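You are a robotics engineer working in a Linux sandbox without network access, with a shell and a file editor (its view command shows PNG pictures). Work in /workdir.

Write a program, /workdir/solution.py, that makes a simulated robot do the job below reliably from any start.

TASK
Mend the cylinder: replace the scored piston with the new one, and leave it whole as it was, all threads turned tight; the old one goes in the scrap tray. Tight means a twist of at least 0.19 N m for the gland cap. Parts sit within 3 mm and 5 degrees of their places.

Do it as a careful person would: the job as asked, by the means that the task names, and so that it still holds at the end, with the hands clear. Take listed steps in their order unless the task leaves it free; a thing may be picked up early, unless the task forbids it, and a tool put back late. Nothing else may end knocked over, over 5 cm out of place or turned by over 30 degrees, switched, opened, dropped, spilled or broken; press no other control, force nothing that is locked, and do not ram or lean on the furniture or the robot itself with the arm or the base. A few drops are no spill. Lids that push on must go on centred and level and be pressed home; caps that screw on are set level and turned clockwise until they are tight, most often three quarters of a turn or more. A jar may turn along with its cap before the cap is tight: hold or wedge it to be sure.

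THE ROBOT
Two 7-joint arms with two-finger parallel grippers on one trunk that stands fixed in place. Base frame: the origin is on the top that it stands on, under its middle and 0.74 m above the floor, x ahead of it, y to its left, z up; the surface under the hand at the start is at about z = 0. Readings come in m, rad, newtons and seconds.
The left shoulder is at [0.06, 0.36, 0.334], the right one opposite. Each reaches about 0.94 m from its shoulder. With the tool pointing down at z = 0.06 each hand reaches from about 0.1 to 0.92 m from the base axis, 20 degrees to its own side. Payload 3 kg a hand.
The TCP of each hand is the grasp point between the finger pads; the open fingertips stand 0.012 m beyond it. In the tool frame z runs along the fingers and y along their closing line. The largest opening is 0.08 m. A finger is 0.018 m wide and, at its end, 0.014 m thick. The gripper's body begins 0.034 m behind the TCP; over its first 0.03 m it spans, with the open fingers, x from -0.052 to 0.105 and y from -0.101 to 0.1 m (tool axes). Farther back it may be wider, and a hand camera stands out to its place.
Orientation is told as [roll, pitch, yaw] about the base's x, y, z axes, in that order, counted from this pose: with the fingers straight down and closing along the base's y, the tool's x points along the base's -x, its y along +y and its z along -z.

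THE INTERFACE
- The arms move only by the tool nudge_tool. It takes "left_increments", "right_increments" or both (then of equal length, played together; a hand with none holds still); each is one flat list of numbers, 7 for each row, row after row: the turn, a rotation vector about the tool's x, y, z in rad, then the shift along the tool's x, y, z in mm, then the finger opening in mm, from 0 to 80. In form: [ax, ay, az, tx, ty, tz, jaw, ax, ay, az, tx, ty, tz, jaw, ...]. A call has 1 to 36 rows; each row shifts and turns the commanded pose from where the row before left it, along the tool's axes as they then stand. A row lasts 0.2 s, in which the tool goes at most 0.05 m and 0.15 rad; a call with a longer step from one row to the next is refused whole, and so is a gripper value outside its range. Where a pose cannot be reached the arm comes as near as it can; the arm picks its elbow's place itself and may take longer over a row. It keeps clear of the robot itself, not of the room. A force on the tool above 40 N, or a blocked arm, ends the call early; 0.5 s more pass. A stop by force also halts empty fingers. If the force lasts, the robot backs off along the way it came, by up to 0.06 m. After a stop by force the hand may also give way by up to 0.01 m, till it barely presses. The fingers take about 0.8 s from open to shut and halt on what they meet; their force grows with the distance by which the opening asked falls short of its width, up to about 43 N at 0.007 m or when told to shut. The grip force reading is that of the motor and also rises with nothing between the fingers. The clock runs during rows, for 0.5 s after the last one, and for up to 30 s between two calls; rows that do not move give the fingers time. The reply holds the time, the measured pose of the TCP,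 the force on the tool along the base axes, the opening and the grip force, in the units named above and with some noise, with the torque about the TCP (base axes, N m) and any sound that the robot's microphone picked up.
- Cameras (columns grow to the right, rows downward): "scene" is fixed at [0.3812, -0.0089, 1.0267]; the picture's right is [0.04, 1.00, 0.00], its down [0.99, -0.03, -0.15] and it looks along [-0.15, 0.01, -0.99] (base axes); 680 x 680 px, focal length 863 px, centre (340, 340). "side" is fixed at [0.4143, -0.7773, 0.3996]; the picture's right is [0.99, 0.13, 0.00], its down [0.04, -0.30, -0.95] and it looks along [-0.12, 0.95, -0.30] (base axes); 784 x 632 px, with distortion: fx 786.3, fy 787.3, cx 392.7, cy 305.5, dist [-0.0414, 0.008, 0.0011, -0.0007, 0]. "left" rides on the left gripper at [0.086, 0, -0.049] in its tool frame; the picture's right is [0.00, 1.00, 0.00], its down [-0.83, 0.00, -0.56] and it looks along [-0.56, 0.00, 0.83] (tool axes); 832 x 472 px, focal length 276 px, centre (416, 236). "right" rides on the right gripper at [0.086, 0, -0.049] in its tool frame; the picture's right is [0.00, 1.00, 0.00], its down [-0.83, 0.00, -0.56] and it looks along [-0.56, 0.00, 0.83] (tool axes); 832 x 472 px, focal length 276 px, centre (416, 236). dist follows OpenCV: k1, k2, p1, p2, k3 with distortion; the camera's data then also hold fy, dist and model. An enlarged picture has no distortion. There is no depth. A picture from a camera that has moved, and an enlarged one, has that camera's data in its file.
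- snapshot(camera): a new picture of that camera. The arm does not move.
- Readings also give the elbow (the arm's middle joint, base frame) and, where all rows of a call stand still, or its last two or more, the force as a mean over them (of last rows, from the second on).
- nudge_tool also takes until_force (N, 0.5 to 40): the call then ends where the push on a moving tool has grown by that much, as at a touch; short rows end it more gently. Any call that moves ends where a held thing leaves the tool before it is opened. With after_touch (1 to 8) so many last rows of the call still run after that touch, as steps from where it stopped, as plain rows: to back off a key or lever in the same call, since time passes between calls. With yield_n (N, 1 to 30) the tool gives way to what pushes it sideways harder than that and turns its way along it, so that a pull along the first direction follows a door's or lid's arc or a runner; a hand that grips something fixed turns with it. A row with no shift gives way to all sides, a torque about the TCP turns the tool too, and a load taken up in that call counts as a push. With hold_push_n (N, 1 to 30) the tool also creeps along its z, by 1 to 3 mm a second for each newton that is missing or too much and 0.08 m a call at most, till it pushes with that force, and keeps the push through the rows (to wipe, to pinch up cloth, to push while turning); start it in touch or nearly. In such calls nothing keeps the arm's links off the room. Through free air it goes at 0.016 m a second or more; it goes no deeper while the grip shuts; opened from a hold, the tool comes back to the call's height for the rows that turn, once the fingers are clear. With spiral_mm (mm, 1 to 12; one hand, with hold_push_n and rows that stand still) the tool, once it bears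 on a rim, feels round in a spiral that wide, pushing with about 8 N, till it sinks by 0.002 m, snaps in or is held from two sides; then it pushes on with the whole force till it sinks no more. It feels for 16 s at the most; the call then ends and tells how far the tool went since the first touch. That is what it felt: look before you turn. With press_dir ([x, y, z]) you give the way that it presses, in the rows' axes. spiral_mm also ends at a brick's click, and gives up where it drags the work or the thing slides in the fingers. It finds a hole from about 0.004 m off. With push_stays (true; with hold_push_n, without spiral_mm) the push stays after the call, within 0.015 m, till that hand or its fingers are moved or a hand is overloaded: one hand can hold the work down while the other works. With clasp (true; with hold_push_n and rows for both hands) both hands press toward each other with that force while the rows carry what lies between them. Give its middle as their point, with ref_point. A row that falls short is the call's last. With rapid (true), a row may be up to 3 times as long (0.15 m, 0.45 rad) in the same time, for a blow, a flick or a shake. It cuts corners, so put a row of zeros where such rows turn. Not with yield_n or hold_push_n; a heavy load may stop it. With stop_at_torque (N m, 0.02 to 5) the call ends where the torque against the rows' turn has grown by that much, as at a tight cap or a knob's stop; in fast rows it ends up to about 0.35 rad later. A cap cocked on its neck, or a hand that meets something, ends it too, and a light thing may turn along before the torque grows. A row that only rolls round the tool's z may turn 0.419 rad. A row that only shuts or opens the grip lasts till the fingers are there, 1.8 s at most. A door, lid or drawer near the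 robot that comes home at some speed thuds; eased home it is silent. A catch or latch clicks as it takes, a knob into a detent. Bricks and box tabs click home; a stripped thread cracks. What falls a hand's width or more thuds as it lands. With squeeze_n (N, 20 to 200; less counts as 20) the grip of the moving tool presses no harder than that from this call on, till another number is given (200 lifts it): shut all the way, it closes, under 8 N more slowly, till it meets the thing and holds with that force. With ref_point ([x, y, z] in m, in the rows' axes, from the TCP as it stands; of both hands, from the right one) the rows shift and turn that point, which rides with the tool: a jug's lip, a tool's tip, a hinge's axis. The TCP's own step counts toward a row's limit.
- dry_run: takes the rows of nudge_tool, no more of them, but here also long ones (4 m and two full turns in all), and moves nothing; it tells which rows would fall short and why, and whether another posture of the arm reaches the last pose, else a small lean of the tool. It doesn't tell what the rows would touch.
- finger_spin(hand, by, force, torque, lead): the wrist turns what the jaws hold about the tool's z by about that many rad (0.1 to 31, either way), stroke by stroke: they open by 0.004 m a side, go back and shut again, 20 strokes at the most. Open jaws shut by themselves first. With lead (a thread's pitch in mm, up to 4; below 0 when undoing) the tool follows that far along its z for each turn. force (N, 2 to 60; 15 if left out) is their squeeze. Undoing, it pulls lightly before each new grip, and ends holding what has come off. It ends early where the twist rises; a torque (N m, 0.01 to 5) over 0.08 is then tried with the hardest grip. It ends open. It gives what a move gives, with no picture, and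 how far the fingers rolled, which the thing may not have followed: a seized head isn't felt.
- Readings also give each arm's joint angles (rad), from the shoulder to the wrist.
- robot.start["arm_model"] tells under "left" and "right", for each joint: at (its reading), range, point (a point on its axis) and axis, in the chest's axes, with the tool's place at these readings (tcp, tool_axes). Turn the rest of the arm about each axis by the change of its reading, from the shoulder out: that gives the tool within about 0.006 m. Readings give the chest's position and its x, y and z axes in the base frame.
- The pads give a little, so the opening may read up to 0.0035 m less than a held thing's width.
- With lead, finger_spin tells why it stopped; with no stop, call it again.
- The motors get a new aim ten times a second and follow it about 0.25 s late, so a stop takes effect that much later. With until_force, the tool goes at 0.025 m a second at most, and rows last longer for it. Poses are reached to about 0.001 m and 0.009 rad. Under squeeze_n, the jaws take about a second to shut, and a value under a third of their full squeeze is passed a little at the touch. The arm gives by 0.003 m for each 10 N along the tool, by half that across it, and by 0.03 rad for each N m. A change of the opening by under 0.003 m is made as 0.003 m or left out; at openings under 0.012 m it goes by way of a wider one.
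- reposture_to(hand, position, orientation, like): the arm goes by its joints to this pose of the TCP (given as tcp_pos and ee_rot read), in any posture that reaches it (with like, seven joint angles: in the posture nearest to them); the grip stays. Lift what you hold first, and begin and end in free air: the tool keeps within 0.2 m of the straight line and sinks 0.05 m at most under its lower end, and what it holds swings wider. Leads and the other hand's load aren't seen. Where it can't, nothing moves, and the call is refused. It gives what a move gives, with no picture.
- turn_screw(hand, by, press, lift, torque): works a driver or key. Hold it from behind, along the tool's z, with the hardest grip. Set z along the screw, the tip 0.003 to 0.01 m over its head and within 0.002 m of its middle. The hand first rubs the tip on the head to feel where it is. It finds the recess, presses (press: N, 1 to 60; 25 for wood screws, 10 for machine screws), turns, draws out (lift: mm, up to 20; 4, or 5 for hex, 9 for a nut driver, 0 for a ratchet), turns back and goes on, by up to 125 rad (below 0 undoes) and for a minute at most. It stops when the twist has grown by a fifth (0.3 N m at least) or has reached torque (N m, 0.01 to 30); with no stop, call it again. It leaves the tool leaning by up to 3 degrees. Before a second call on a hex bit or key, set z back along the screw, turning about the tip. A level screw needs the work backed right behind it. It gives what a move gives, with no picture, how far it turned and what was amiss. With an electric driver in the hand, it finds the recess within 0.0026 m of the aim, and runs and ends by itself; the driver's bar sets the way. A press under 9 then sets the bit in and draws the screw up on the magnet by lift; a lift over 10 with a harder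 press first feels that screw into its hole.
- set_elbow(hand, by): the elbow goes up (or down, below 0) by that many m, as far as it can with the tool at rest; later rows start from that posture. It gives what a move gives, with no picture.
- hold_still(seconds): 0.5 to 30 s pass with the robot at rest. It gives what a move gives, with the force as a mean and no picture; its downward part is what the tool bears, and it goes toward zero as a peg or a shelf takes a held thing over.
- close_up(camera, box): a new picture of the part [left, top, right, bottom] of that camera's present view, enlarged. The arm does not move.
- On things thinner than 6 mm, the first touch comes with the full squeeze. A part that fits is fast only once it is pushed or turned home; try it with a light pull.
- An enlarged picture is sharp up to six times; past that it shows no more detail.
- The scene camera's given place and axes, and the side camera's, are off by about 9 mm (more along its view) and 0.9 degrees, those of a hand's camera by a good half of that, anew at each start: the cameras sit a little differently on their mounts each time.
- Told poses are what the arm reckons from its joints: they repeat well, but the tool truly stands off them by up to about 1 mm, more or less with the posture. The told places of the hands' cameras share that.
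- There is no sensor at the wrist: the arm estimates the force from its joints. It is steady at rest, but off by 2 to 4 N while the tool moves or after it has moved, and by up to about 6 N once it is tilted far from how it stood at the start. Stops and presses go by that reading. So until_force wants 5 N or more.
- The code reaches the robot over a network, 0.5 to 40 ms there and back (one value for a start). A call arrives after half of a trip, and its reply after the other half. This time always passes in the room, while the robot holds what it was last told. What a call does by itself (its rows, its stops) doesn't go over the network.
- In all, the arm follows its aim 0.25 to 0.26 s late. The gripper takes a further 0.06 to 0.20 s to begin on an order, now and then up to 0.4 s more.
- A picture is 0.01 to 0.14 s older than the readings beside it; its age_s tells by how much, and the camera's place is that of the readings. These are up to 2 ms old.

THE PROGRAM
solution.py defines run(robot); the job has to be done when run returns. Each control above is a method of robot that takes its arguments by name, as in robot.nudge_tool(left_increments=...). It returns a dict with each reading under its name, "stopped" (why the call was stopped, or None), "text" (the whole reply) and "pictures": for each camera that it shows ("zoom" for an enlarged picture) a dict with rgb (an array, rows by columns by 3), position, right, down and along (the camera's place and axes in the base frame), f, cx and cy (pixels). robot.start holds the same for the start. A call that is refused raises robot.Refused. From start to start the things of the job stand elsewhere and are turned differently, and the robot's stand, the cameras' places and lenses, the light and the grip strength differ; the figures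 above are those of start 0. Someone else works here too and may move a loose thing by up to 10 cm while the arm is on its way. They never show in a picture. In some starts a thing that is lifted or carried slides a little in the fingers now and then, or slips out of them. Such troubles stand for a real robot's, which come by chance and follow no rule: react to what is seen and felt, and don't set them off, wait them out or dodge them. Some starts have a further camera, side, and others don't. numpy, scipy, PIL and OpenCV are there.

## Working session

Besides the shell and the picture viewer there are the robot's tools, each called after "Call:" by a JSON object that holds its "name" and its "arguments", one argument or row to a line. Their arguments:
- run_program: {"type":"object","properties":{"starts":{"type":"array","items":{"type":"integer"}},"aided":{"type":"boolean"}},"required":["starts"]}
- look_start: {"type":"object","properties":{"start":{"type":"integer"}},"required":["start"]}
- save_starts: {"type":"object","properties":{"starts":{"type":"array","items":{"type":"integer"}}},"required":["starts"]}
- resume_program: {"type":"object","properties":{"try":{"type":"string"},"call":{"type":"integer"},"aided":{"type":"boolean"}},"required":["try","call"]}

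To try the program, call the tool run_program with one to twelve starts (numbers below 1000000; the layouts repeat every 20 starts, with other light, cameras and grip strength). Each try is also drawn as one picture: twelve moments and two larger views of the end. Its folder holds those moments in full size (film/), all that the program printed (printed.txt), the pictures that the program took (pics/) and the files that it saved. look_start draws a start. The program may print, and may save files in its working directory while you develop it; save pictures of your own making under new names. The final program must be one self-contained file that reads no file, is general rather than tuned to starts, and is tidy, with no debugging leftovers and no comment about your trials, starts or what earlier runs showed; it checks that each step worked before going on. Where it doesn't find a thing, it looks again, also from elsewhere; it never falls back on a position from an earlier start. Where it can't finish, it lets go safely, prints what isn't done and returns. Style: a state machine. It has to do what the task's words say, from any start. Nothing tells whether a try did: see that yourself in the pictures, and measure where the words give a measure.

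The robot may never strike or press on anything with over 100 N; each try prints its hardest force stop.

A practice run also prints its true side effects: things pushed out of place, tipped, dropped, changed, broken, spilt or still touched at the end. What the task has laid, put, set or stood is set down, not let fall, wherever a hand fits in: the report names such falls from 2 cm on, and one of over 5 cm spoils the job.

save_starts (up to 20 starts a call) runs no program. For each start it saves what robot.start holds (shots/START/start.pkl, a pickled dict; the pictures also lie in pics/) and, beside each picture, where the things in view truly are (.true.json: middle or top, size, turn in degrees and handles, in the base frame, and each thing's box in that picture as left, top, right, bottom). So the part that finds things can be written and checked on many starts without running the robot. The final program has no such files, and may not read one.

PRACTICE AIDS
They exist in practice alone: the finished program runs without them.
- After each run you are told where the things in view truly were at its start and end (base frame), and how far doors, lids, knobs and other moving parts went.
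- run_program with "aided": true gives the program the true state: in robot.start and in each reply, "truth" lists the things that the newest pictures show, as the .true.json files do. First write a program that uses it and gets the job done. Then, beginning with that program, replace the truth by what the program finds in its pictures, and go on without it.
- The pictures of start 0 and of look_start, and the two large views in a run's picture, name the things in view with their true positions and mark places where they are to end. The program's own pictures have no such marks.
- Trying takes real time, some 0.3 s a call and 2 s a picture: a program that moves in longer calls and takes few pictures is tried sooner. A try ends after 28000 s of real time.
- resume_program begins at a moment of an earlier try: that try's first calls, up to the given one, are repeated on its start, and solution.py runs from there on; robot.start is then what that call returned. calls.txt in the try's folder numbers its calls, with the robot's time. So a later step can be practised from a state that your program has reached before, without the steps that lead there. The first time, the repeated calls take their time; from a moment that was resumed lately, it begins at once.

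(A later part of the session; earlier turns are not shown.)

```bash
cd /workdir; sed -n 1,330p dev/p7*.py
```

```text
# ---------------------------------------------------------------- the job

BORE_FLOOR, CAP_HOME = 0.026, 0.074             # the heights of a piston's foot and of the tight cap's
THREAD, LEAD = 6 * np.pi, 0.0015 / (2 * np.pi)  # the cap's thread: its length, and its rise for each rad
STOP_TWIST, TIGHT_TWIST, TIGHT_SQUEEZE = 0.3, 0.38, 24
ABOVE_ALL = 0.135
MOST_PITCH, RIGHTING_PITCH = 1.1, 0.7
GRIP_PITCHES = (0.0, 0.18, -0.18, 0.36, -0.36, 0.45, -0.45, 0.6, RIGHTING_PITCH, 0.8, 0.95)
MOST_TROUBLES, MOST_STEPS, MOST_STROKES = 30, 250, 10

PARKED = Pose(np.array([0.45, -0.6, 0.4]), -0.5)
OVERVIEW = Pose.pitched([0.3, -0.03, 0.36], 0.0, 0.18)
SIDE_VIEWS = (Pose.pitched([0.36, -0.2, 0.34], 0.0, 0.45), Pose.pitched([0.42, 0.2, 0.34], 0.0, 0.45),
              Pose.pitched([0.46, -0.03, 0.36], 0.0, 0.65))


class State(Enum):
    PREPARE = auto()
    ASSESS = auto()
    MEASURE = auto()
    UNSCREW = auto()
    TAKE = auto()
    PUT_DOWN = auto()
    SCRAP = auto()
    INSERT = auto()
    SEAT = auto()
    TIGHTEN = auto()
    RECOVER = auto()
    RELEASE = auto()
    DONE = auto()


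def clears_table(grip, pose):
    return heights_of(grip.boxes, pose).min() > 0.001


@dataclass
class Hold:
    """A part in the fingers, with its place in the tool frame."""
    part: Part
    grip: Grip
    place: Place

    @classmethod
    def of(cls, part, grip, place, pose):
        return cls(part, grip, Place(pose.axes.T @ (place.foot - pose.pos), pose.axes.T @ place.axis))

    @property
    def standing_pitch(self):
        """The hand's pitch at which the part is upright."""
        return np.arctan2(self.place.axis[0], -self.place.axis[2])

    def ways_down(self):
        """The (cost, pitch, whether it then stands) of setting it down. It may settle a little by itself."""
        if self.grip.aside:
            return [(10.0, 0.0, False)]
        stand, side, ways = self.standing_pitch, np.pi / 2 + self.part.droop, set()
        for exact, slack, stands in ((stand, self.part.steady, True), (wrap(stand + side), 0.24, False),
                                     (wrap(stand - side), 0.24, False)):
            for pitch in (exact - np.clip(exact, -ease, ease) for ease in np.linspace(0, slack, 4)):
                if abs(pitch) <= MOST_PITCH and clears_table(self.grip, self.pose_on(np.zeros(3), 0, pitch)):
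                    ways.add((10 * (not stands) + 6 * abs(exact - pitch) + 2 * abs(pitch), round(pitch, 4), stands))
        return sorted(ways)

    def place_at(self, pose):
        return Place(pose.pos + pose.axes @ self.place.foot, pose.axes @ self.place.axis)

    def pose_on(self, spot, yaw, pitch):
        """The pose in which the part's middle is over a spot and its lowest point at the spot's height."""
        place = self.place_at(Pose.pitched(np.zeros(3), yaw, pitch))
        lowest = self.part.points(place)[:, 2].min()
        return Pose.pitched(spot - at(place.point(self.part.length / 2), lowest), yaw, pitch)


@dataclass
class Option:
    """A pose to grip or let go in; `then` is one for the part's first grip that has to be possible afterwards."""
    cost: float
    pose: Pose
    grip: Grip
    then: Pose = None


class Job:
    """Each state is the method of that name, which returns the next state or raises Trouble."""

    def __init__(self, robot):
        self.robot = robot
        self.hand, self.idle_hand, self.camera = Hand(robot, "left"), Hand(robot, "right"), Camera(robot, "left")
        self.fixture = self.tray = self.leaflet = None
        self.places, self.unfound = {}, {}
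        self.sightings, self.calibrated = [], False
        self.wanted = self.hold = None
        self.chosen, self.failed, self.troubles = None, [], 0
        self.parked = self.scrapped = self.fitted = self.capped = self.tight = False

    def run(self):
        state = State.PREPARE
        for _ in range(MOST_STEPS):
            if state is State.DONE:
                print("Done: the new piston is in, the cap is tight and the scored piston is in the scrap tray.")
                return
            if self.troubles >= MOST_TROUBLES:
                break
            try:
                state = getattr(self, state.name.lower())()
            except (Trouble, self.robot.Refused) as trouble:
                print(f"{state.name}: {trouble}")
                state = State.RELEASE if state is State.RECOVER and self.hold else State.RECOVER
                self.troubles += 1
        self.give_up()

    def on_axis(self, z):
        return at(self.fixture.middle, z)

    def in_bore(self):
        return Place(self.on_axis(BORE_FLOOR))

    # ------------------------------------------------------------ states

    def prepare(self):
        """Take the right arm out of the way."""
        idle = self.idle_hand
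        idle.queue, idle.aim = [], idle.pose
        idle.to(idle.aim.height(max(idle.aim.pos[2], 0.34)), PARKED).go()
        self.parked = True
        self.hand.to(self.hand.aim.height(max(self.hand.aim.pos[2], 0.34)))
        return State.ASSESS

    def assess(self):
        """Look the table over, from other places too till every part is accounted for, and choose the next step."""
        finders = {CAP: self.find_cap, OLD: self.find_old, NEW: self.find_new}
        self.unfound = {part: Search(part) for part in finders}
        for pose in self.viewpoints():
            self.travel(pose)
            view = self.camera.look()
            self.tray = Tray.find(view) or self.tray
            if self.hold:
                return State.SCRAP if self.hold.part is OLD else State.PUT_DOWN
            if pose is OVERVIEW:
                self.leaflet = Leaflet.find(view) or self.leaflet
            if not self.calibrated and CAP in self.unfound:
                self.find_cylinder(view)
            if self.fixture and self.tray:
                self.unfound = {part: search for part, search in self.unfound.items() if not finders[part](view)}
            if not self.unfound:
                break
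        return self.next_step()

    def measure(self):
        """See the cap from two opposite sides, which gives both the cylinder's axis and the camera's mount."""
        low, _ = self.hover_over_cylinder()
        for yaw in (low + np.pi, low):
            self.hand.roll(yaw).wait().go()
            view, cap = self.cap_on_cylinder(self.camera.look())
            if cap.score < GOOD_MATCH:
                raise Trouble("the cap does not look as it should")
            self.sightings.append((view, cap.point(Part.MIDDLE)))
        mount, middle, worst = calibrate(self.sightings, CAP_HOME + Part.MIDDLE)
        if worst > 5:
            raise Trouble("the views of the cap disagree")
        self.camera.mount, self.fixture.middle, self.calibrated = mount, at(middle, 0), True
        return State.UNSCREW

    def unscrew(self):
        """Undo the cap stroke by stroke, till a light pull lifts it."""
        hand, self.tight = self.hand, False
        low, high = self.hover_over_cylinder()
        foot = self.inspect_cap().foot[2]
        for _ in range(MOST_STROKES):
            self.grip_cap(foot, low)
            rise = np.clip(CAP_HOME + THREAD * LEAD - foot, 0, (high - low) * LEAD)
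            hand.roll(high, rise).go(free=False)
            foot, turned = foot + rise, hand.aim
            if rise < (high - low) * LEAD and not hand.feel(turned.pos + 0.008 * UP, 10):
                self.lift(Hold.of(CAP, CAP.grips[0], Place(self.on_axis(foot)), turned))
                return State.PUT_DOWN
        raise Trouble("the cap does not come off")

    def take(self):
        """Pick up the wanted part, after a close look at it."""
        hand, part, place = self.hand, self.wanted, self.places[self.wanted]
        option = self.choose(self.grips_on(part, place), part)
        pose, grip = option.pose, option.grip
        hand.open(WIDE_OPEN)
        self.travel(pose.shifted(0.052 * UP))
        if place.foot[2] != BORE_FLOOR:
            pose, place = self.home_in(part, place, pose)
            self.places[part] = place
            if self.crowding(pose, grip, self.obstacles(part)) == np.inf:
                self.failed.append(pose)
                return State.TAKE
        hand.open(grip.jaw).go()
        if hand.feel(pose.pos):
            if hand.aim.pos[2] > pose.pos[2] + 0.006:
                raise Trouble(f"the fingers met something on their way to the {part.name}")
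            pose = hand.aim.shifted(0.001 * UP)
            hand.to(pose)
        hand.shut().go(free=False, squeeze_n=200)
        if not hand.grips(grip.width):
            raise Trouble(f"the fingers missed the {part.name}")
        self.lift(Hold.of(part, grip, place, pose))
        if part is OLD:
            return State.SCRAP
        if not place.upright or grip is not part.grips[0] or abs(pose.pitch) > 0.4:
            return State.PUT_DOWN
        return State.INSERT if part is NEW else State.SEAT

    def put_down(self):
        """Stand the held part on a free spot of the table, or else lay it there so that the next grip can."""
        hold, part = self.hold, self.hold.part
        obstacles, options = self.obstacles(part), []
        for spot in (np.array([x, y, 0]) for x in np.arange(0.18, 0.47, 0.04) for y in np.arange(-0.4, 0.41, 0.04)):
            room = apart(obstacles, spot).min()
            if room < 0.055 or self.tray.spans(spot) or self.from_shoulders(spot) < 0.25:
                continue
            cost = 10 * apart(spot, self.fixture.middle) + 20 * max(0, 0.09 - room) + self.cramping(spot)
            for option, stands in self.ways_onto(spot, cost):
                place = hold.place_at(option.pose)
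                rightings = [self.pose_for(place, part.grips[0], yaw, RIGHTING_PITCH)
                             for yaw in self.yaws(spot, place.heading, 2 * np.pi)]
                options += [option] if stands else [replace(option, then=pose) for pose in rightings]
        self.set_down(options, MAT, 0.04)
        return State.ASSESS

    def scrap(self):
        """Set the scored piston down in the tray."""
        spots = [self.tray.point(a, b, Tray.FLOOR) for a in (0, -0.03, 0.03) for b in (0, -0.018, 0.018)]
        self.set_down([option for spot in spots for option, _ in
                       self.ways_onto(spot, 20 * apart(spot, self.tray.middle) + self.cramping(spot))], RED, 0.032)
        self.scrapped = True
        return State.ASSESS

    def insert(self):
        """Lower the new piston down to the floor of the bore."""
        self.mate(BORE_FLOOR, surely_home=0.005, surely_in=0.03)
        self.places[NEW], self.fitted = self.in_bore(), True
        return State.ASSESS

    def seat(self):
        """Lower the cap over the rod onto the start of its thread."""
        self.mate(CAP_HOME + THREAD * LEAD, surely_home=0.002, surely_in=0.019)
        return State.TIGHTEN

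    def tighten(self):
        """Screw the cap down, the last stretch slowly, till it bears the twist and is back at its height."""
        hand = self.hand
        low, high = self.hover_over_cylinder()
        cap = self.inspect_cap()
        if cap.foot[2] > CAP_HOME + THREAD * LEAD + 0.0025 or apart(cap.foot, self.fixture.middle) > 0.0025:
            print("The cap does not sit on its thread.")
            return State.UNSCREW
        to_go, squeeze = np.clip((cap.foot[2] - CAP_HOME) / LEAD, 0, THREAD), TIGHT_SQUEEZE
        for _ in range(MOST_STROKES):
            self.grip_cap(CAP_HOME + to_go * LEAD, high, squeeze)
            quick = np.clip(to_go - 2.0, 0, high - low)
            met = (hand.screw(high - quick, -quick * LEAD, ROW_ROLL, STOP_TWIST)
                   or hand.screw(low, -min(high - quick - low, to_go - quick) * LEAD, 0.1, STOP_TWIST))
            to_go = max(0.0, to_go - (high - hand.aim.yaw))
            twist = self.twist_borne() if met or to_go == 0 else 0.0
            if twist >= TIGHT_TWIST:
                break
            if twist > TIGHT_TWIST / 2:
                squeeze += 5
        else:
            raise Trouble("the cap does not come tight")
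        hand.to(hand.aim.height(ABOVE_ALL + 0.012)).wait().go()
        if self.inspect_cap().foot[2] > CAP_HOME + 0.0015:
            print("The cap is stuck short of its place.")
            return State.UNSCREW
        self.tight = True
        return State.ASSESS

    def recover(self):
        """Keep what is still safely held, let go of anything else, and rise clear."""
        hand = self.hand
        self.failed += [self.chosen] if self.chosen else []
        self.chosen, hand.queue = None, []
        hand.wait().play()
        hand.aim = hand.pose
        if self.hold and not hand.grips(self.hold.grip.width):
            self.hold = None
        if not self.hold and hand.jaw == 0 and hand.read("opening") > 0.005:
            hand.open(min(WIDE_OPEN, hand.read("opening") + 0.012))
        self.rise()
        return State.ASSESS if self.parked else State.PREPARE

    def release(self):
        """Lower what cannot be carried away till it rests on something, and let go of it."""
        hand = self.hand
        hand.queue, hand.aim = [], hand.pose
        with suppress(Trouble):
            hand.feel(at(hand.aim.pos, 0.01))
        hand.aim = hand.pose
        self.failed.append(hand.aim)
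        self.let_go()
        return State.ASSESS

    def give_up(self):
        """Let go safely and say what is left to do."""
        for step in (self.recover, self.put_down, self.recover, self.release):
            try:
                if self.hold or step == self.recover:
                    step()
            except (Trouble, self.robot.Refused) as trouble:
                print(f"While stopping: {trouble}")
        left = [text for done, text in ((self.scrapped, "the scored piston is not in the scrap tray"),
                                        (self.fitted, "the new piston is not in the cylinder"),
                                        (self.tight, "the cap has not been put back and tightened")) if not done]
        print(f"Not finished: {'; '.join(left) or 'the last check was not passed'}.")

    # ------------------------------------------------------------ looking

    def viewpoints(self):
        """The overview, then other poses in reach, which shift a little with every trouble."""
        yield OVERVIEW
        shift = 0.04 * heading(2.4 * self.troubles) * bool(self.troubles)
        yield from filter(self.hand.reaches, (pose.shifted(shift) for pose in SIDE_VIEWS))

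    def next_step(self):
        """The step that is due. A scored piston that is nowhere to be seen does not hold up the others."""
        if not (self.fixture and self.tray):
            raise Trouble(f"the {'cylinder' if self.tray else 'scrap tray'} is nowhere to be seen")
        if not self.calibrated:
            self.insist_on(NEW)
            return State.MEASURE
        if self.capped and not self.fitted:
            return State.UNSCREW
```

```bash
cd /workdir; sed -n 331,660p dev/p7*.py; cat dev/chaos.py dev/dbg.py dev/dbgrun.py dev/lg.sh
```

```text
        if self.capped and not self.tight:
            return State.TIGHTEN
        due = [part for part, done in ((OLD, self.scrapped), (NEW, self.fitted), (CAP, self.capped)) if not done]
        if not due:
            return State.DONE
        put_off = due[0] is OLD and OLD in self.unfound and self.unfound[OLD].in_vain
        self.wanted = due[1] if put_off and len(due) > 1 else due[0]
        if self.wanted is NEW and NEW not in self.places:
            print("The new piston is not on the table: feeling for it in the bore.")
            self.places[NEW] = self.in_bore()
        else:
            self.insist_on(self.wanted)
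        return State.TAKE

    def insist_on(self, part):
        """Make do with a fair match for a part that was not clearly seen."""
        if part in self.unfound:
            if self.unfound[part].in_vain:
                raise Trouble(f"the {part.name} is nowhere to be seen")
            self.places[part] = self.unfound[part].best

    def find_cylinder(self, view):
        """Find the cylinder by its cap and its plate."""
        for close, pixel in self.close_looks(view, CAP):
            cap = fit([close], CAP_ON_ROD, seen_at(close, pixel, CAP_HOME + Part.MIDDLE), sideways())
            self.fixture = Fixture.find(view, near=cap.foot) if cap.score > GOOD_MATCH else None
            if self.fixture:
                self.fixture.middle = at(cap.foot, 0)
                self.sightings = [(close, fit([close], CAP_ON_ROD, cap, anyways(close, cap.foot)).point(Part.MIDDLE))]
                return

    def find_cap(self, view):
        _, cap = self.cap_on_cylinder(view)
        self.capped = cap.score > GOOD_MATCH and apart(cap.foot, self.fixture.middle) < 0.01
        return self.capped or self.spot(view, CAP)

    def find_old(self, view):
        """The scored piston is in the bore if the cap has not been off or its red tip shows there."""
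        if self.capped and not self.fitted:
            return True
        in_bore = self.in_bore()
        tip = fit([self.camera.zoom(view, in_bore.point(OLD.length), 0.055)], OLD_TIP, in_bore, sideways(0.001))
        if tip.score > GOOD_MATCH and apart(tip.foot, in_bore.foot) < 0.005:
            self.places[OLD], self.scrapped = in_bore, False
        elif self.tray.holds(view, OLD):
            self.scrapped = True
        elif self.spot(view, OLD):
            self.scrapped = False
        else:
            return False
        return True

    def find_new(self, view):
        return self.fitted or self.spot(view, NEW)

    def close_looks(self, view, part):
        """Enlarged views of the blobs that may be a part, each with the blob's pixel.

        The robot's own fingers and bases are left out, and so are the likenesses printed on the leaflet.
        """
        blobs = view.blobs(part.colour, part.radius)
        spots = view.on_level(blobs, part.radius)
        likely = (spots[:, 0] > 0.03) & (spots[:, 0] < 0.66) & (np.abs(spots[:, 1]) < 0.55)
        likely &= self.from_shoulders(spots) > 0.11
        for points in finger_outlines(self.hand.pose) + ([self.leaflet.points()] if self.leaflet else []):
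            likely &= ~view.covered(blobs, points)
        for spot in spots[likely][:5]:
            close = self.camera.zoom(view, spot, 0.02 + part.length)
            yield close, close.project(spot)

    def spot(self, view, part):
        """Look for a loose part; returns whether its place is now known well enough to grip it.

        One view will do if it stands on the table. It takes two if it rests any other way, or where a grip has failed.
        """
        looks, search = [], self.unfound[part]
        for close, pixel in self.close_looks(view, part):
            place = part.fit_level(close, seen_at(close, pixel, Part.MIDDLE))
            doubtful = (self.fixture.spans(place.foot) or self.tray.spans(place.foot)
                        or any(apart(pose.pos, place.foot) < 0.01 for pose in self.failed))
            if not doubtful and part.worth(close, place, wariness=1) > part.sure:
                self.places[part] = place
                return True
            looks.append((close, pixel))
        search.add(looks)
        if search.best.score > GOOD_MATCH:
            self.places[part] = search.best
        return search.best.score > GOOD_MATCH

    def cap_on_cylinder(self, view):
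        """An enlarged view of the cylinder's top, and the best match for the cap there."""
        guess = Place(self.on_axis(CAP_HOME + 0.003))
        close = self.camera.zoom(view, guess.point(0.02), 0.055)
        return close, fit([close], CAP_ON_ROD, guess, anyways(close, guess.foot))

    def inspect_cap(self):
        _, cap = self.cap_on_cylinder(self.camera.look())
        if cap.score < GOOD_MATCH or apart(cap.foot, self.fixture.middle) > 0.01:
            raise Trouble("the cap is not on the cylinder")
        return cap

    def home_in(self, part, place, pose):
        """Hover over a part till it is seen to be where the hand expects it; returns the grip's pose and the place."""
        first = place
        for _ in range(5):
            close = self.camera.zoom(self.camera.look(), place.point(part.length / 2), 0.03 + part.length / 2)
            seen = part.fit_level(close, place)
            if seen.score < FAIR_MATCH or apart(seen.foot, first.foot) > 0.012:
                raise Trouble(f"the {part.name} is not where it was")
            swing = wrap(seen.heading - place.heading) * place.tilted
            goal = seen.foot + turn(swing * UP) @ (pose.pos - place.foot)
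            shift, pose, place = apart(goal, pose.pos), Pose.pitched(goal, pose.yaw + swing, pose.pitch), seen
            self.hand.to(pose.height(self.hand.aim.pos[2])).wait().go()
            if shift < 0.002:
                return pose, place
        raise Trouble(f"the {part.name} does not stay still")

    # ------------------------------------------------------------ planning

    def obstacles(self, apart_from):
        """Points on the cylinder in its fixture, the tray, the leaflet and the loose parts but one."""
        return np.vstack([thing.points() for thing in (self.fixture, self.tray, self.leaflet) if thing]
                         + [part.points(place) for part, place in self.places.items() if part is not apart_from])

    def from_shoulders(self, point):
        return np.minimum(apart(point, self.hand.shoulder), apart(point, self.idle_hand.shoulder))

    def cramping(self, spot):
        """The cost of working close to the robot."""
        return 40 * max(0, 0.32 - self.from_shoulders(spot))

    def yaws(self, point, first=0.0, step=np.pi / 8):
        """The yaws `first` plus so many steps that the wrist allows at a point."""
        low, high = self.hand.yaw_range(point)
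        return first + step * np.arange(np.ceil((low - first) / step), (high - first) / step)

    @staticmethod
    def pose_for(place, grip, yaw, pitch, shallow=0.0):
        """The pose for a grip, raised by `shallow` or as far as the table asks."""
        pose = Pose.pitched(place.point(grip.height) + grip.aside * UP, yaw, pitch)
        return pose.shifted(UP * max(shallow, 0.0025 - heights_of(grip.boxes, pose)[0]))

    def grips_on(self, part, place):
        """The options for gripping a part. Best is the grip with which an upright hand can hold it upright."""
        own, options = part.points(place), []
        for grip in part.grips:
            if grip.aside and abs(place.axis[2]) > 0.4:
                continue
            first = place.heading + np.pi / 2 * bool(grip.aside)
            point = place.point(grip.height)
            for yaw in self.yaws(point, first, np.pi) if place.tilted else self.yaws(point):
                for pitch in GRIP_PITCHES:
                    for shallow in (0, 0.004, 0.007) if not (place.upright or grip.aside) else (0,):
                        pose = self.pose_for(place, grip, yaw, pitch, shallow)
                        if not clears_table(grip, pose) or clearances(grip.boxes, pose, own)[BODY].min() < 0.004:
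                            continue
                        ways = Hold.of(part, grip, place, pose).ways_down()
                        if part is OLD or grip is not part.grips[0]:
                            cost = 2 * abs(pitch) + (12 if part is not OLD else 0.3 * part.grips.index(grip))
                        else:
                            cost = abs(pitch) + (ways[0][0] if ways else np.inf)
                        options.append(Option(cost + 100 * shallow + 2 * bool(grip.aside), pose, grip))
        return options

    def ways_onto(self, spot, cost):
        """The options for setting the held part down on a spot, each with whether it then stands."""
        return [(Option(cost + extra, self.hold.pose_on(spot, yaw, pitch), self.hold.grip), stands)
                for extra, pitch, stands in self.hold.ways_down() for yaw in self.yaws(spot)]

    @staticmethod
    def crowding(pose, grip, obstacles):
        """The cost of how near the hand comes to things; it has no end if that is too near."""
        if not clears_table(grip, pose):
            return np.inf
        room = clearances(grip.boxes, pose, obstacles)
        if room[FINGERS].min() < 0.001 or room[BODY].min() < 0.003:
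            return np.inf
        return 60 * max(0, 0.025 - room[BODY].min()) + 60 * max(0, 0.006 - room[FINGERS].min())

    def choose(self, options, part):
        """The cheapest option that leaves the hand room and is in reach."""
        def near(pose, others):
            return sum(other.gap(pose)[0] < 0.045 and other.gap(pose)[1] < 0.17 for other in others)

        obstacles, refused = self.obstacles(part), []
        for option in options:
            option.cost += 0.1 * abs(option.pose.yaw - self.hand.aim.yaw) + 1.5 * near(option.pose, self.failed)
            option.cost += self.crowding(option.pose, option.grip, obstacles)
            if option.then and option.cost < np.inf:
                option.cost += self.crowding(option.then, part.grips[0], obstacles)
        for option in sorted(options, key=lambda option: option.cost):
            if option.cost == np.inf or len(refused) > 150:
                break
            if not near(option.pose, refused):
                later = (option.then.height(ABOVE_ALL + 0.08), option.then) if option.then else ()
                if self.hand.reaches(*self.route(option.pose), option.pose.height(ABOVE_ALL + 0.08), *later):
                    self.chosen = option.pose
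                    return option
                refused.append(option.pose)
        raise Trouble(f"the hand has no way to get there with the {part.name}")

    def safe_height(self, pose):
        """The TCP height at which the hand and its load pass over the cylinder and the parts."""
        lowest = heights_of(OPEN_HAND, pose).min()
        if self.hold:
            lowest = min(lowest, self.hold.part.points(self.hold.place_at(pose))[:, 2].min())
        return ABOVE_ALL + pose.pos[2] - lowest

    def backed_off(self, pose):
        """The pose, moved out from the idle arm's shoulder if it is high enough for that and close to it."""
        away = at(pose.pos - self.idle_hand.shoulder, 0)
        aloft = pose.pos[2] > self.safe_height(pose) - 0.015
        return pose.shifted(unit(away) * max(0, 0.24 - np.linalg.norm(away)) * aloft)

    def route(self, goal):
        """Up, across and down; higher where the leaflet is in the way."""
        start, parts = self.backed_off(self.hand.aim), np.linspace(0, 1, 12)
        lowest = max(self.safe_height(start.toward(goal, part)) for part in parts)
        page = self.leaflet.points() if self.leaflet else np.full((1, 3), 9.0)
        for level in lowest + np.array([0, 0.05, 0.1, 0.15]):
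            first, second = start.height(max(level, start.pos[2])), goal.height(max(level, goal.pos[2]))
            if all(clearances(OPEN_HAND, first.toward(second, part), page).min() > 0.01 for part in parts):
                break
        return first, second, goal

    # ------------------------------------------------------------ moving

    def travel(self, goal):
        self.hand.to(*self.route(goal), shift=CARRY_SHIFT if self.hold else ROW_SHIFT).wait().go()
        if self.hold and not self.hand.grips(self.hold.grip.width):
            raise Trouble(f"the {self.hold.part.name} is no longer held")

    def rise(self):
        hand = self.hand
        hand.to(hand.aim.height(max(self.safe_height(hand.aim), hand.aim.pos[2])), shift=CARRY_SHIFT).go(slack=0.012)
        if not self.hold:
            hand.open(WIDE_OPEN)

    def lift(self, hold):
        self.hold, self.chosen = hold, None
        self.places.pop(hold.part, None)
        self.rise()

    def let_go(self):
        hand, hold, self.hold, self.chosen = self.hand, self.hold, None, None
        self.places[hold.part] = hold.place_at(hand.aim)
        hand.open(hold.grip.jaw).wait(2)
        self.rise()

    def set_down(self, options, colour, radius):
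        """Set the held part down in the best way. If it is upright, its spot can be seen to show only `colour`."""
        hand, hold = self.hand, self.hold
        obstacles = KDTree(self.obstacles(hold.part))
        options = [option for option in options
                   if obstacles.query(hold.part.points(hold.place_at(option.pose)))[0].min() > 0.008]
        pose = self.choose(options, hold.part).pose
        self.travel(pose.height(self.safe_height(pose)))
        place = hold.place_at(pose)
        if place.upright and abs(pose.pitch) < 0.2:
            around = np.vstack([tube_points(place.foot, UP, part * radius, 0, 0, 0.004) for part in (0.3, 0.65, 1)])
            if self.camera.look().share(colour, around) < 0.93:
                raise Trouble(f"the spot for the {hold.part.name} is not as expected")
        hand.to(pose.shifted(0.045 * UP)).go()
        if not hand.feel(pose.pos - 0.008 * UP, 6) or hand.aim.pos[2] > pose.pos[2] + 0.026:
            raise Trouble(f"the {hold.part.name} did not come to rest at the expected height")
        self.let_go()

    def mate(self, height, surely_home, surely_in):
        """Lower the held part along the cylinder's axis toward a height, feeling for the way where it catches.

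        It may hang lower in the fingers than when it was taken, so the hand may stop short by `surely_in`.
        """
        hand, hold, spot = self.hand, self.hold, self.on_axis(height)
        options = [Option(0, hold.pose_on(spot, yaw, hold.standing_pitch), hold.grip) for yaw in self.yaws(spot)]
        pose = self.choose(options, hold.part).pose
        self.travel(pose.height(self.safe_height(pose)))
        caught = np.inf
        for _ in range(4):
            if not hand.feel(at(hand.aim.pos, pose.pos[2] - 0.008), 8):
                raise Trouble(f"the {hold.part.name} met nothing")
            short = hand.aim.pos[2] - pose.pos[2]
            if short < surely_home or short > caught - 0.002 or not hand.grips(hold.grip.width):
                break
            caught = short
            hand.spiral(0.004)
        if short > surely_in or not hand.grips(hold.grip.width):
            raise Trouble(f"the {hold.part.name} does not go into its place")
        self.let_go()

    def hover_over_cylinder(self):
        """Bring the open hand upright over the rod; returns the range of yaws there."""
        hand = self.hand
        low, high = hand.yaw_range(self.fixture.middle)
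        hand.open(WIDE_OPEN)
        self.travel(Pose(self.on_axis(ABOVE_ALL + 0.012), np.clip(hand.aim.yaw, low + 0.3, high - 0.3)))
        return hand.yaw_range()

    def grip_cap(self, foot, yaw, squeeze=200):
        """Take a new grip on the cap on the cylinder, with its foot at this height."""
        hand, grip = self.hand, CAP.grips[0]
        pose = Pose(self.on_axis(foot + grip.height + 0.001), yaw)
        if hand.jaw == WIDE_OPEN:
            hand.roll(yaw).open(grip.jaw).go()
            if hand.feel(pose.pos):
                raise Trouble("the fingers met something on their way to the cap")
        else:
            hand.open(grip.width + 0.011).to(replace(pose, yaw=hand.aim.yaw)).roll(yaw).go(free=False)
        hand.shut().go(free=False, squeeze_n=squeeze)
        if not hand.grips(grip.width):
            raise Trouble("the fingers missed the cap")

    def twist_borne(self):
        """Turn the gripped cap a little further and let go; returns the twist that it bore."""
        hand = self.hand
        hand.roll(hand.aim.yaw - 0.28, angle=0.04).wait(3).go(free=False)
        loaded = hand.read("torque")[2]
        hand.open(CAP.grips[0].width + 0.011).wait(3).go(free=False)
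        return loaded - hand.read("torque")[2]


def run(robot):
    Job(robot).run()


SEED, ODDS = 2, dict(cap=0.8, old=0.9, new=0.7)
def CHAOS(job, spy):
    rng = np.random.default_rng([SEED] + [int(abs(x) * 1e4) for x in spy.start["left_tcp_pos"] + spy.start["right_tcp_pos"]])
    plan = {}
    for key, part in (("cap", CAP), ("old", OLD), ("new", NEW)):
        if rng.random() < ODDS[key]: plan[part] = int(rng.integers(4, 16))
    late_cap = rng.random() < 0.5
    spy.log("chaos plan", {p.name: n for p, n in plan.items()}, "late cap", late_cap)
    real = Spy.__getattr__(spy, "nudge_tool")
    def nudge(**kw):
        part = job.hold and job.hold.part
        if part in plan and set(kw) == {"left_increments"} and (part is not CAP or job.fitted == late_cap):
            rows = np.reshape(kw["left_increments"], (-1, 7)).copy()
            moving = np.flatnonzero(np.abs(rows[:, :6]).max(axis=1) > 0)
            k = plan[part]
            if k < len(moving) or (len(moving) and spy.tag not in ("take", "unscrew")):
                k = moving[min(k, len(moving) - 1)]
                del plan[part]
                rows[k:, 6] = job.hold.grip.width * 1000 + 14
                rows = np.vstack([rows[:k + 3], [[0] * 6 + [rows[k, 6]]] * 2, [[0] * 7] * 2])
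                spy.log("   CHAOS drop", part.name, "row", k); _trace.append("DROP")
                r = dict(real(left_increments=rows[:36].ravel().tolist())); r["stopped"] = "the held thing left the tool (injected)"
                return r
            plan[part] -= len(moving)
        return real(**kw)
    spy.nudge_tool = nudge


import pickle
np.set_printoptions(precision=4, suppress=True, linewidth=200)
class Spy:
    """development wrapper: logs calls to log.txt, keeps pictures and truth"""
    def __init__(s, robot):
        s.r, s.start, s.Refused, s.n, s.seen, s.pics = robot, robot.start, robot.Refused, 0, {}, 0
        s.last = dict(robot.start); s.f = open("log.txt", "w"); s.tag = ""
    def log(s, *a): print(*a, file=s.f, flush=True)
    def truth(s, name):
        return s.seen[name][3]
    def watch(s, r):
        p = np.array(s.last["left_tcp_pos"]); R = Rotation.from_euler("xyz", s.last["left_ee_rot"]).as_matrix() @ FINGERS_DOWN
        for t in r.get("truth", []):
            if "centre" not in t: continue
            w = np.array(t["centre"]); rel = R.T @ (w - p); o = s.seen.get(t["name"])
            if o is not None and ((np.linalg.norm(w - o[0]) > 0.003 and np.linalg.norm(rel - o[1]) > 0.003) or abs(t["tilt"] - o[2]) > 2):
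                s.log("   !!!", t["name"], "world", o[0], "->", w, "rel", o[1].round(3), "->", rel.round(3), "tilt", t["tilt"], "yaw", t["yaw"])
            s.seen[t["name"]] = (w, rel, t["tilt"], t)
    def __getattr__(s, name):
        fn = getattr(s.r, name)
        def call(**kw):
            r = fn(**kw); s.n += 1; s.last.update(r)
            h = kw.get("hand") or ("right" if "right_increments" in kw and "left_increments" not in kw else "left")
            o = {k: (np.round(v, 2).tolist() if isinstance(v, list) else v) for k, v in kw.items() if "incr" not in k}
            if name in ("snapshot", "close_up"):
                cam = list(r["pictures"].values())[0]
                pickle.dump(dict(cam=cam, pos=s.last["left_tcp_pos"], rot=s.last["left_ee_rot"], opening=s.last["left_opening"], truth=r.get("truth"), tag=s.tag), open(f"v{s.n:03d}_{s.tag}.pkl", "wb"))
                s.log(s.n, name, o)
            elif "t" in r:
                extra = [l for l in r["text"].split("\n") if not l.startswith(("left", "right", "chest", "t:", "stopped"))]
                s.log(s.n, h[0], name.replace("nudge_tool", ""), o or "", "t", r["t"], r[h+"_tcp_pos"], r[h+"_ee_rot"], "F", r[h+"_wrist_force"], "Tz", r[h+"_torque"][2], "op", r[h+"_opening"], r[h+"_gripper_force"], "q7", r[h+"_joint angles"][6],
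                      (r["stopped"] or "").replace("the force on the tool changed by as much as was asked; the commanded pose now lies on the row's line, as far along as the tool got", "TOUCH"), extra or "")
            else: s.log(s.n, name, r["text"][:150])
            s.watch(r)
            return r
        return call


import time
_STATES = [s.name.lower() for s in State if s is not State.DONE]
_trace = []
CHAOS = None
def _traced(name):
    fn = getattr(Job, name)
    def call(self):
        self.robot.tag = name
        self.robot.log("==", name, "wanted", self.wanted and self.wanted.name, "cpu", round(time.process_time(), 1))
        _trace.append(name[:4])
        try:
            return fn(self)
        except Exception as e:
            self.robot.log("   XXX", repr(e)); raise
    setattr(Job, name, call)
for _n in _STATES: _traced(_n)
_LOG = []
def _show(r):
    if isinstance(r, tuple): r = r[-1]
    if isinstance(r, Place): return f"foot {r.foot} axis {r.axis.round(2)} tilt {np.degrees(np.arccos(np.clip(r.axis[2], -1, 1))):.0f} score {r.score:.2f}"
    if isinstance(r, Option): return f"cost {r.cost:.2f} pos {r.pose.pos} yaw {r.pose.yaw:.2f} pitch {r.pose.pitch:.2f} grip {r.grip.height, r.grip.width} then {r.then and round(r.then.yaw, 2)}"
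    return r
def _logged(cls, name):
    fn = getattr(cls, name)
    def call(self, *a, **k):
        r = fn(self, *a, **k)
        _LOG[0].log("   ", name, getattr(self, "name", ""), _show(r), f"centre {r.point(self.length / 2)}" if cls is Part else "")
        if name == "twist_borne": _trace.append(f"tw{r:.2f}")
        return r
    setattr(cls, name, call)
for _n in ("cap_on_cylinder", "choose", "twist_borne"): _logged(Job, _n)
for _n in ("fit_level", "fit_fallen", "fit_jointly"): _logged(Part, _n)
def run(robot):
    spy = Spy(robot); _LOG.append(spy)
    job = Job(spy)
    if CHAOS: CHAOS(job, spy)
    try:
        job.run()
    except Exception:
        import traceback
        print(traceback.format_exc()[-1200:])
    print(" ".join(_trace), "calls", spy.n, "t", spy.last.get("t"))
#!/bin/bash
# compact log: lg.sh run from to
grep -v "dry_run\|close_up\|snapshot" /workdir/runs/$1/log.txt | sed -e "s/; the commanded pose is now the measured one//; s/ (left hand)//; s/ q7 [-0-9.]*//; s/ Tz [-0-9.]*//; s/'//g; s/  */ /g" | sed -n "${2:-1},${3:-9999}p" | cut -c1-${4:-190}
```

```bash
cd /workdir; cat runs/018_start11/printed.txt | cut -c1-400; grep -n "== scrap" runs/018_start11/log.txt | head; dev/lg.sh 018_start11 | grep -n "== scrap" | head -3
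```

```text
PUT_DOWN: the held thing left the tool (injected)
SCRAP: the held thing left the tool (injected)
SCRAP: the scored piston did not come to rest at the expected height
SCRAP: the scored piston did not come to rest at the expected height
SCRAP: the scored piston did not come to rest at the expected height
SCRAP: the scored piston did not come to rest at the expected height
SCRAP: the scored piston did not come to rest at the expected height
SCRAP: the scored piston did not come to rest at the expected height
SCRAP: the scored piston did not come to rest at the expected height
TAKE: the held thing left the tool (injected)
Done: the new piston is in, the cap is tight and the scored piston is in the scrap tray.
prep asse meas unsc put_ DROP reco asse take scra DROP reco asse take scra reco asse scra reco asse scra reco asse scra reco asse scra reco asse scra reco asse scra reco asse scra asse take DROP reco asse take inse asse take seat tigh tw0.80 asse calls 246 t 433.9
83:== scrap wanted scored piston cpu 16.5
157:== scrap wanted scored piston cpu 42.6
172:== scrap wanted scored piston cpu 42.9
188:== scrap wanted scored piston cpu 43.1
203:== scrap wanted scored piston cpu 43.3
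218:== scrap wanted scored piston cpu 43.5
233:== scrap wanted scored piston cpu 43.7
249:== scrap wanted scored piston cpu 44.0
265:== scrap wanted scored piston cpu 44.2
61:== scrap wanted scored piston cpu 16.5
111:== scrap wanted scored piston cpu 42.6
124:== scrap wanted scored piston cpu 42.9
```

```bash
cd /workdir; cat runs/018_start2/printed.txt | cut -c1-600;  cat runs/018_start19/printed.txt | cut -c1-400 | uniq -c; cat runs/018_start13/printed.txt | cut -c1-600
```

```text
PUT_DOWN: the held thing left the tool (injected)
SCRAP: the held thing left the tool (injected)
INSERT: the held thing left the tool (injected)
TAKE: the arm fell short
TAKE: stopped in row 7 (left hand): the held thing left the tool; the commanded pose is now the measured one
PUT_DOWN: the new piston did not come to rest at the expected height
PUT_DOWN: the new piston did not come to rest at the expected height
TAKE: the gland cap is not where it was
Done: the new piston is in, the cap is tight and the scored piston is in the scrap tray.
prep asse meas unsc put_ DROP reco asse take scra DROP reco asse take scra asse take inse DROP reco asse take reco asse take reco asse take put_ reco asse put_ reco asse put_ asse take put_ asse take inse asse take reco asse take seat tigh tw0.67 asse calls 394 t 501.5
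      1 SCRAP: the held thing left the tool (injected)
     29 TAKE: the hand has no way to get there with the scored piston
      1 Not finished: the scored piston is not in the scrap tray; the new piston is not in the cylinder; the cap has not been put back and tightened.
      1 prep asse meas unsc put_ asse take scra DROP reco asse take reco asse take reco asse take take reco asse take reco asse take reco asse take reco asse take reco asse take reco asse take reco asse take reco asse take reco asse take reco asse take reco asse take reco asse take reco asse take reco asse take reco asse take reco asse take reco asse take reco asse take reco asse take reco asse take reco 
TAKE: the held thing left the tool (injected)
TAKE: the hand has no way to get there with the scored piston
INSERT: the held thing left the tool (injected)
TAKE: the new piston is not where it was
ASSESS: the new piston is nowhere to be seen
SEAT: the held thing left the tool (injected)
Done: the new piston is in, the cap is tight and the scored piston is in the scrap tray.
prep asse meas unsc put_ asse take DROP reco asse take reco asse take scra asse take inse DROP reco asse take reco asse reco asse take inse asse take seat DROP reco asse take seat tigh tw0.46 asse calls 332 t 381.2
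```

```bash
cd /workdir; dev/lg.sh 018_start11 85 140 240;  dev/lg.sh 018_start11 185 215 240
```

```text
 cap_on_cylinder foot [ 0.2738 -0.0959 0.0744] axis [0. 0. 1.] tilt 0 score 0.05 
 fit_level gland cap foot [0.1763 0.0421 0. ] axis [0. 0. 1.] tilt 0 score 0.89 centre [0.1763 0.0421 0.014 ]
 fit_level gland cap foot [0.1762 0.0421 0. ] axis [0. 0. 1.] tilt 0 score 0.89 centre [0.1762 0.0421 0.014 ]
 fit_fallen gland cap foot [0.1763 0.0424 0.0221] axis [-0.01 -0.03 -1. ] tilt 178 score 0.84 centre [0.1761 0.0419 0.0081]
 fit_jointly gland cap foot [0.1759 0.0421 0. ] axis [0. 0. 1.] tilt 0 score 0.88 centre [0.1759 0.0421 0.014 ]
 fit_fallen gland cap foot [ 0.1758 0.0424 -0.0009] axis [0.02 0.01 1. ] tilt 1 score 0.90 centre [0.176 0.0426 0.0131]
 fit_jointly gland cap foot [0.1759 0.0421 0. ] axis [0. 0. 1.] tilt 0 score 0.88 centre [0.1759 0.0421 0.014 ]
 fit_level scored piston foot [0.2705 0.0184 0. ] axis [0. 0. 1.] tilt 0 score 0.46 centre [0.2705 0.0184 0.047 ]
 fit_level scored piston foot [0.2704 0.0178 0. ] axis [0. 0. 1.] tilt 0 score 0.46 centre [0.2704 0.0178 0.047 ]
 fit_level scored piston foot [ 0.2737 -0.0618 0. ] axis [0. 0. 1.] tilt 0 score 0.21 centre [ 0.2737 -0.0618 0.047 ]
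 fit_fallen scored piston foot [0.2824 0.0159 0.0052] axis [-0.93 0.27 0.23] tilt 77 score 0.74 centre [0.2385 0.0287 0.016 ]
 fit_jointly scored piston foot [0.2839 0.0069 0.0179] axis [-0.94 0.34 0.1 ] tilt 84 score 0.78 centre [0.24 0.0228 0.0228]
 fit_fallen scored piston foot [ 0.2815 0.021 -0.002 ] axis [-0.91 0.15 0.39] tilt 67 score 0.75 centre [0.2388 0.0282 0.0164]
 fit_jointly scored piston foot [0.2838 0.0069 0.0179] axis [-0.93 0.34 0.11] tilt 84 score 0.78 centre [0.2398 0.0228 0.0229]
 fit_fallen scored piston foot [ 0.2717 -0.0562 0.0003] axis [ 0.64 -0.34 -0.69] tilt 134 score 0.41 centre [ 0.3016 -0.0722 -0.0323]
== take wanted scored piston cpu 42.0
 choose cost 0.97 pos [0.2297 0.0265 0.0239] yaw -3.49 pitch 0.00 grip (0.058, 0.014) then None 
77 l t 128.1 [0.2293, 0.0274, 0.0761] [0.0, -0.005, 2.796] F [0.5, 0.8, -0.6] op 0.08 0.1 
 fit_level scored piston foot [0.2815 0.0071 0.0179] axis [-0.94 0.33 0.1 ] tilt 84 score 0.78 centre [0.2374 0.0224 0.0228]
80 l t 129.2 [0.2273, 0.0265, 0.076] [0.0, -0.004, 2.805] F [0.3, 1.2, -0.7] op 0.08 0.0 
 fit_level scored piston foot [0.2812 0.0074 0.0179] axis [-0.94 0.33 0.1 ] tilt 84 score 0.78 centre [0.2371 0.0228 0.0228]
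83 l t 130.3 [0.2262, 0.0265, 0.0762] [0.0, -0.004, 2.805] F [0.5, 1.2, -0.7] op 0.08 0.1 
84 l t 131.4 [0.2263, 0.0264, 0.0762] [0.0, -0.004, 2.805] F [0.7, 1.0, -1.1] op 0.0296 0.1 
85 l {until_force: 7.0} t 135.5 [0.2268, 0.0267, 0.0235] [-0.002, -0.004, 2.805] F [0.6, 0.7, -0.8] op 0.0296 0.0 
86 l {squeeze_n: 200} t 136.4 [0.2269, 0.0267, 0.0246] [0.0, -0.004, 2.803] F [0.5, 0.5, 0.5] op 0.0133 28.9 
87 l t 138.5 [0.2262, 0.0268, 0.1596] [-0.002, -0.005, 2.805] F [-0.3, 1.1, -2.8] op 0.0133 28.5 
== scrap wanted scored piston cpu 42.6
 choose cost 11.47 pos [0.3099 0.1276 0.0271] yaw -3.53 pitch 0.01 grip (0.058, 0.014) then None 
89 l t 141.2 [0.3101, 0.1279, 0.1585] [-0.004, 0.016, 2.752] F [0.3, 1.1, -1.6] op 0.0133 29.0 
90 l t 142.3 [0.3094, 0.1264, 0.0726] [-0.002, 0.017, 2.752] F [0.0, 1.8, -1.7] op 0.0133 29.2 
91 l {until_force: 6} t 146.4 [0.3105, 0.1262, 0.0196] [-0.002, 0.024, 2.751] F [-1.9, 0.5, 2.4] op 0.0133 28.6 
 !!! scored piston world [0.323 0.121 0.072] -> [0.324 0.121 0.021] rel [ 0.015 -0. 0.001] -> [ 0.014 -0. -0.001] tilt 91 yaw -113.0
 XXX Trouble(the scored piston did not come to rest at the expected height)
== recover wanted scored piston cpu 42.8
92 l t 147.1 [0.3105, 0.1262, 0.0196] [-0.002, 0.024, 2.751] F [-1.7, 0.4, 2.3] op 0.0133 29.0 
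93 l t 149.2 [0.3116, 0.1271, 0.1564] [-0.003, 0.016, 2.752] F [1.2, 0.7, -1.7] op 0.0133 29.1 
== assess wanted scored piston cpu 42.8
94 l t 155.5 [0.3019, -0.0306, 0.3586] [0.002, 0.188, -0.007] F [1.2, 1.4, -2.7] op 0.0133 28.7 
 !!! scored piston world [0.325 0.122 0.157] -> [ 0.288 -0.03 0.362] rel [ 0.014 -0. -0. ] -> [ 0.014 0.001 -0.001] tilt 97 yaw 88.0
== scrap wanted scored piston cpu 42.9
 choose cost 11.51 pos [0.3323 0.1238 0.0261] yaw 0.00 pitch 0.01 grip (0.058, 0.014) then None 
97 l t 159.4 [0.3326, 0.1239, 0.1561] [0.005, 0.017, -0.002] F [0.1, 0.0, -1.7] op 0.0133 29.0 
 !!! scored piston world [ 0.288 -0.03 0.362] -> [0.318 0.124 0.157] rel [ 0.014 0.001 -0.001] -> [ 0.015 0. -0.001] tilt 87 yaw 90.0
98 l t 160.5 [0.332, 0.1244, 0.0705] [0.005, 0.017, -0.003] F [-0.2, 1.7, -1.0] op 0.0133 28.9 
99 l {until_force: 6} t 164.6 [0.3316, 0.1244, 0.02] [0.005, 0.025, -0.003] F [1.5, 1.8, 2.8] op 0.0133 28.9 
 !!! scored piston world [0.317 0.124 0.071] -> [0.317 0.125 0.021] rel [ 0.015 -0. -0. ] -> [ 0.015 0.001 -0.001] tilt 90 yaw 90.0
 XXX Trouble(the scored piston did not come to rest at the expected height)
== recover wanted scored piston cpu 43.0
100 l t 165.3 [0.3313, 0.1245, 0.0198] [0.005, 0.025, -0.002] F [1.6, 1.1, 2.7] op 0.0133 28.6 
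101 l t 167.4 [0.3299, 0.1257, 0.1551] [0.005, 0.019, -0.002] F [1.2, 2.0, -3.0] op 0.0133 29.6 
== assess wanted scored piston cpu 43.0
102 l t 171.3 [0.2989, -0.0294, 0.3596] [-0.007, 0.176, 0.002] F [-0.3, 1.1, -1.8] op 0.0133 29.0 
 !!! scored piston world [0.315 0.126 0.157] -> [ 0.285 -0.029 0.363] rel [ 0.015 0. -0.002] -> [ 0.014 0. -0.001] tilt 99 yaw 88.0
== scrap wanted scored piston cpu 43.1
 choose cost 11.53 pos [0.3317 0.1281 0.0263] yaw 0.39 pitch 0.01 grip (0.058, 0.014) then None 
105 l t 175.2 [0.3308, 0.1286, 0.1565] [-0.002, 0.014, 0.394] F [0.7, 0.7, -2.8] op 0.0133 29.0 
== recover wanted scored piston cpu 43.9
132 l t 228.3 [0.329, 0.116, 0.0206] [0.0, 0.017, -0.79] F [1.3, 0.0, 2.3] op 0.0133 28.9 
133 l t 230.4 [0.3281, 0.1175, 0.1559] [0.0, 0.012, -0.791] F [0.0, 0.8, -2.2] op 0.0133 28.9 
== assess wanted scored piston cpu 43.9
134 l t 234.1 [0.2987, -0.03, 0.3592] [0.0, 0.176, 0.002] F [1.1, 1.4, -2.6] op 0.0133 29.1 
 !!! scored piston world [0.318 0.128 0.158] -> [ 0.285 -0.03 0.363] rel [ 0.015 0. -0.002] -> [ 0.014 0. -0.001] tilt 95 yaw 89.0
== scrap wanted scored piston cpu 44.0
 choose cost 11.61 pos [0.3249 0.1139 0.0263] yaw -1.18 pitch 0.01 grip (0.058, 0.014) then None 
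137 l t 237.8 [0.324, 0.1144, 0.1574] [0.0, 0.014, -1.176] F [0.7, 0.5, -2.6] op 0.0133 28.7 
 !!! scored piston world [ 0.285 -0.03 0.363] -> [0.319 0.128 0.159] rel [ 0.014 0. -0.001] -> [ 0.014 0.001 -0.001] tilt 85 yaw 23.0
138 l t 238.9 [0.3254, 0.114, 0.0705] [0.002, 0.014, -1.176] F [0.3, -0.4, -2.4] op 0.0133 28.8 
139 l {until_force: 6} t 243.0 [0.3253, 0.1138, 0.0203] [0.002, 0.019, -1.176] F [0.9, 0.5, 2.4] op 0.0133 29.4 
 !!! scored piston world [0.32 0.128 0.071] -> [0.32 0.127 0.023] rel [ 0.015 0. -0. ] -> [ 0.014 0. -0.002] tilt 89 yaw 23.0
 XXX Trouble(the scored piston did not come to rest at the expected height)
== recover wanted scored piston cpu 44.1
140 l t 243.7 [0.3253, 0.1139, 0.0203] [0.002, 0.019, -1.176] F [0.8, 0.5, 2.4] op 0.0133 28.9 
141 l t 245.8 [0.3245, 0.1155, 0.1557] [0.0, 0.015, -1.176] F [1.6, 0.8, -2.7] op 0.0133 29.0 
== assess wanted scored piston cpu 44.2
142 l t 249.5 [0.2989, -0.0285, 0.3603] [-0.004, 0.178, 0.0] F [1.3, 0.6, -2.4] op 0.0133 29.0 
 !!! scored piston world [0.319 0.129 0.158] -> [ 0.285 -0.028 0.365] rel [ 0.015 0. -0.002] -> [ 0.015 0. -0.002] tilt 98 yaw 89.0
== scrap wanted scored piston cpu 44.2
 choose cost 11.66 pos [0.3206 0.1125 0.0261] yaw -1.57 pitch 0.01 grip (0.058, 0.014) then None 
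145 l t 253.5 [0.3198, 0.1122, 0.1566] [0.005, 0.01, -1.571] F [0.4, 1.2, -2.5] op 0.0133 29.0 
 !!! scored piston world [ 0.285 -0.028 0.365] -> [0.32 0.127 0.159] rel [ 0.015 0. -0.002] -> [ 0.015 0. -0.002] tilt 88 yaw 0.0
146 l t 254.8 [0.3205, 0.1122, 0.0707] [0.005, 0.01, -1.571] F [0.6, 1.7, -2.4] op 0.0133 28.8 
147 l {until_force: 6} t 259.2 [0.3209, 0.1125, 0.02] [0.003, 0.01, -1.571] F [-0.7, 0.9, -2.1] op 0.0133 28.8 stopped in row 18: TOUCH 
148 l t 262.1 [0.3203, 0.1136, 0.147] [0.005, 0.01, -1.571] F [0.6, 0.5, -0.9] op 0.03 0.0 
 !!! scored piston world [0.321 0.127 0.023] -> [0.316 0.123 0.018] rel [ 0.015 0. -0.003] -> [ 0.008 -0.005 0.129] tilt 99 yaw -2.0
== assess wanted scored piston cpu 44.4
149 l t 266.4 [0.3006, -0.029, 0.3599] [-0.002, 0.18, -0.002] F [1.6, 0.7, -0.8] op 0.08 0.0 
 cap_on_cylinder foot [ 0.2774 -0.1086 0.0953] axis [0. 0. 1.] tilt 0 score 0.05 
```

```bash
cd /workdir; dev/lg.sh 018_start2 | grep -n "^==" | sed -n 18,40p
```

```text
124:== assess wanted new piston cpu 13.0
150:== take wanted new piston cpu 20.4
155:== recover wanted new piston cpu 20.8
158:== assess wanted new piston cpu 20.8
185:== take wanted new piston cpu 28.1
197:== recover wanted new piston cpu 28.6
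199:== assess wanted new piston cpu 28.6
225:== take wanted new piston cpu 36.8
235:== put_down wanted new piston cpu 37.4
243:== recover wanted new piston cpu 38.6
246:== assess wanted new piston cpu 38.6
249:== put_down wanted new piston cpu 38.7
257:== recover wanted new piston cpu 39.9
260:== assess wanted new piston cpu 39.9
263:== put_down wanted new piston cpu 39.9
270:== assess wanted new piston cpu 41.2
308:== take wanted new piston cpu 54.4
320:== put_down wanted new piston cpu 54.9
328:== assess wanted new piston cpu 57.6
333:== take wanted new piston cpu 58.2
342:== insert wanted new piston cpu 58.6
348:== assess wanted new piston cpu 58.6
352:== take wanted gland cap cpu 59.2
```

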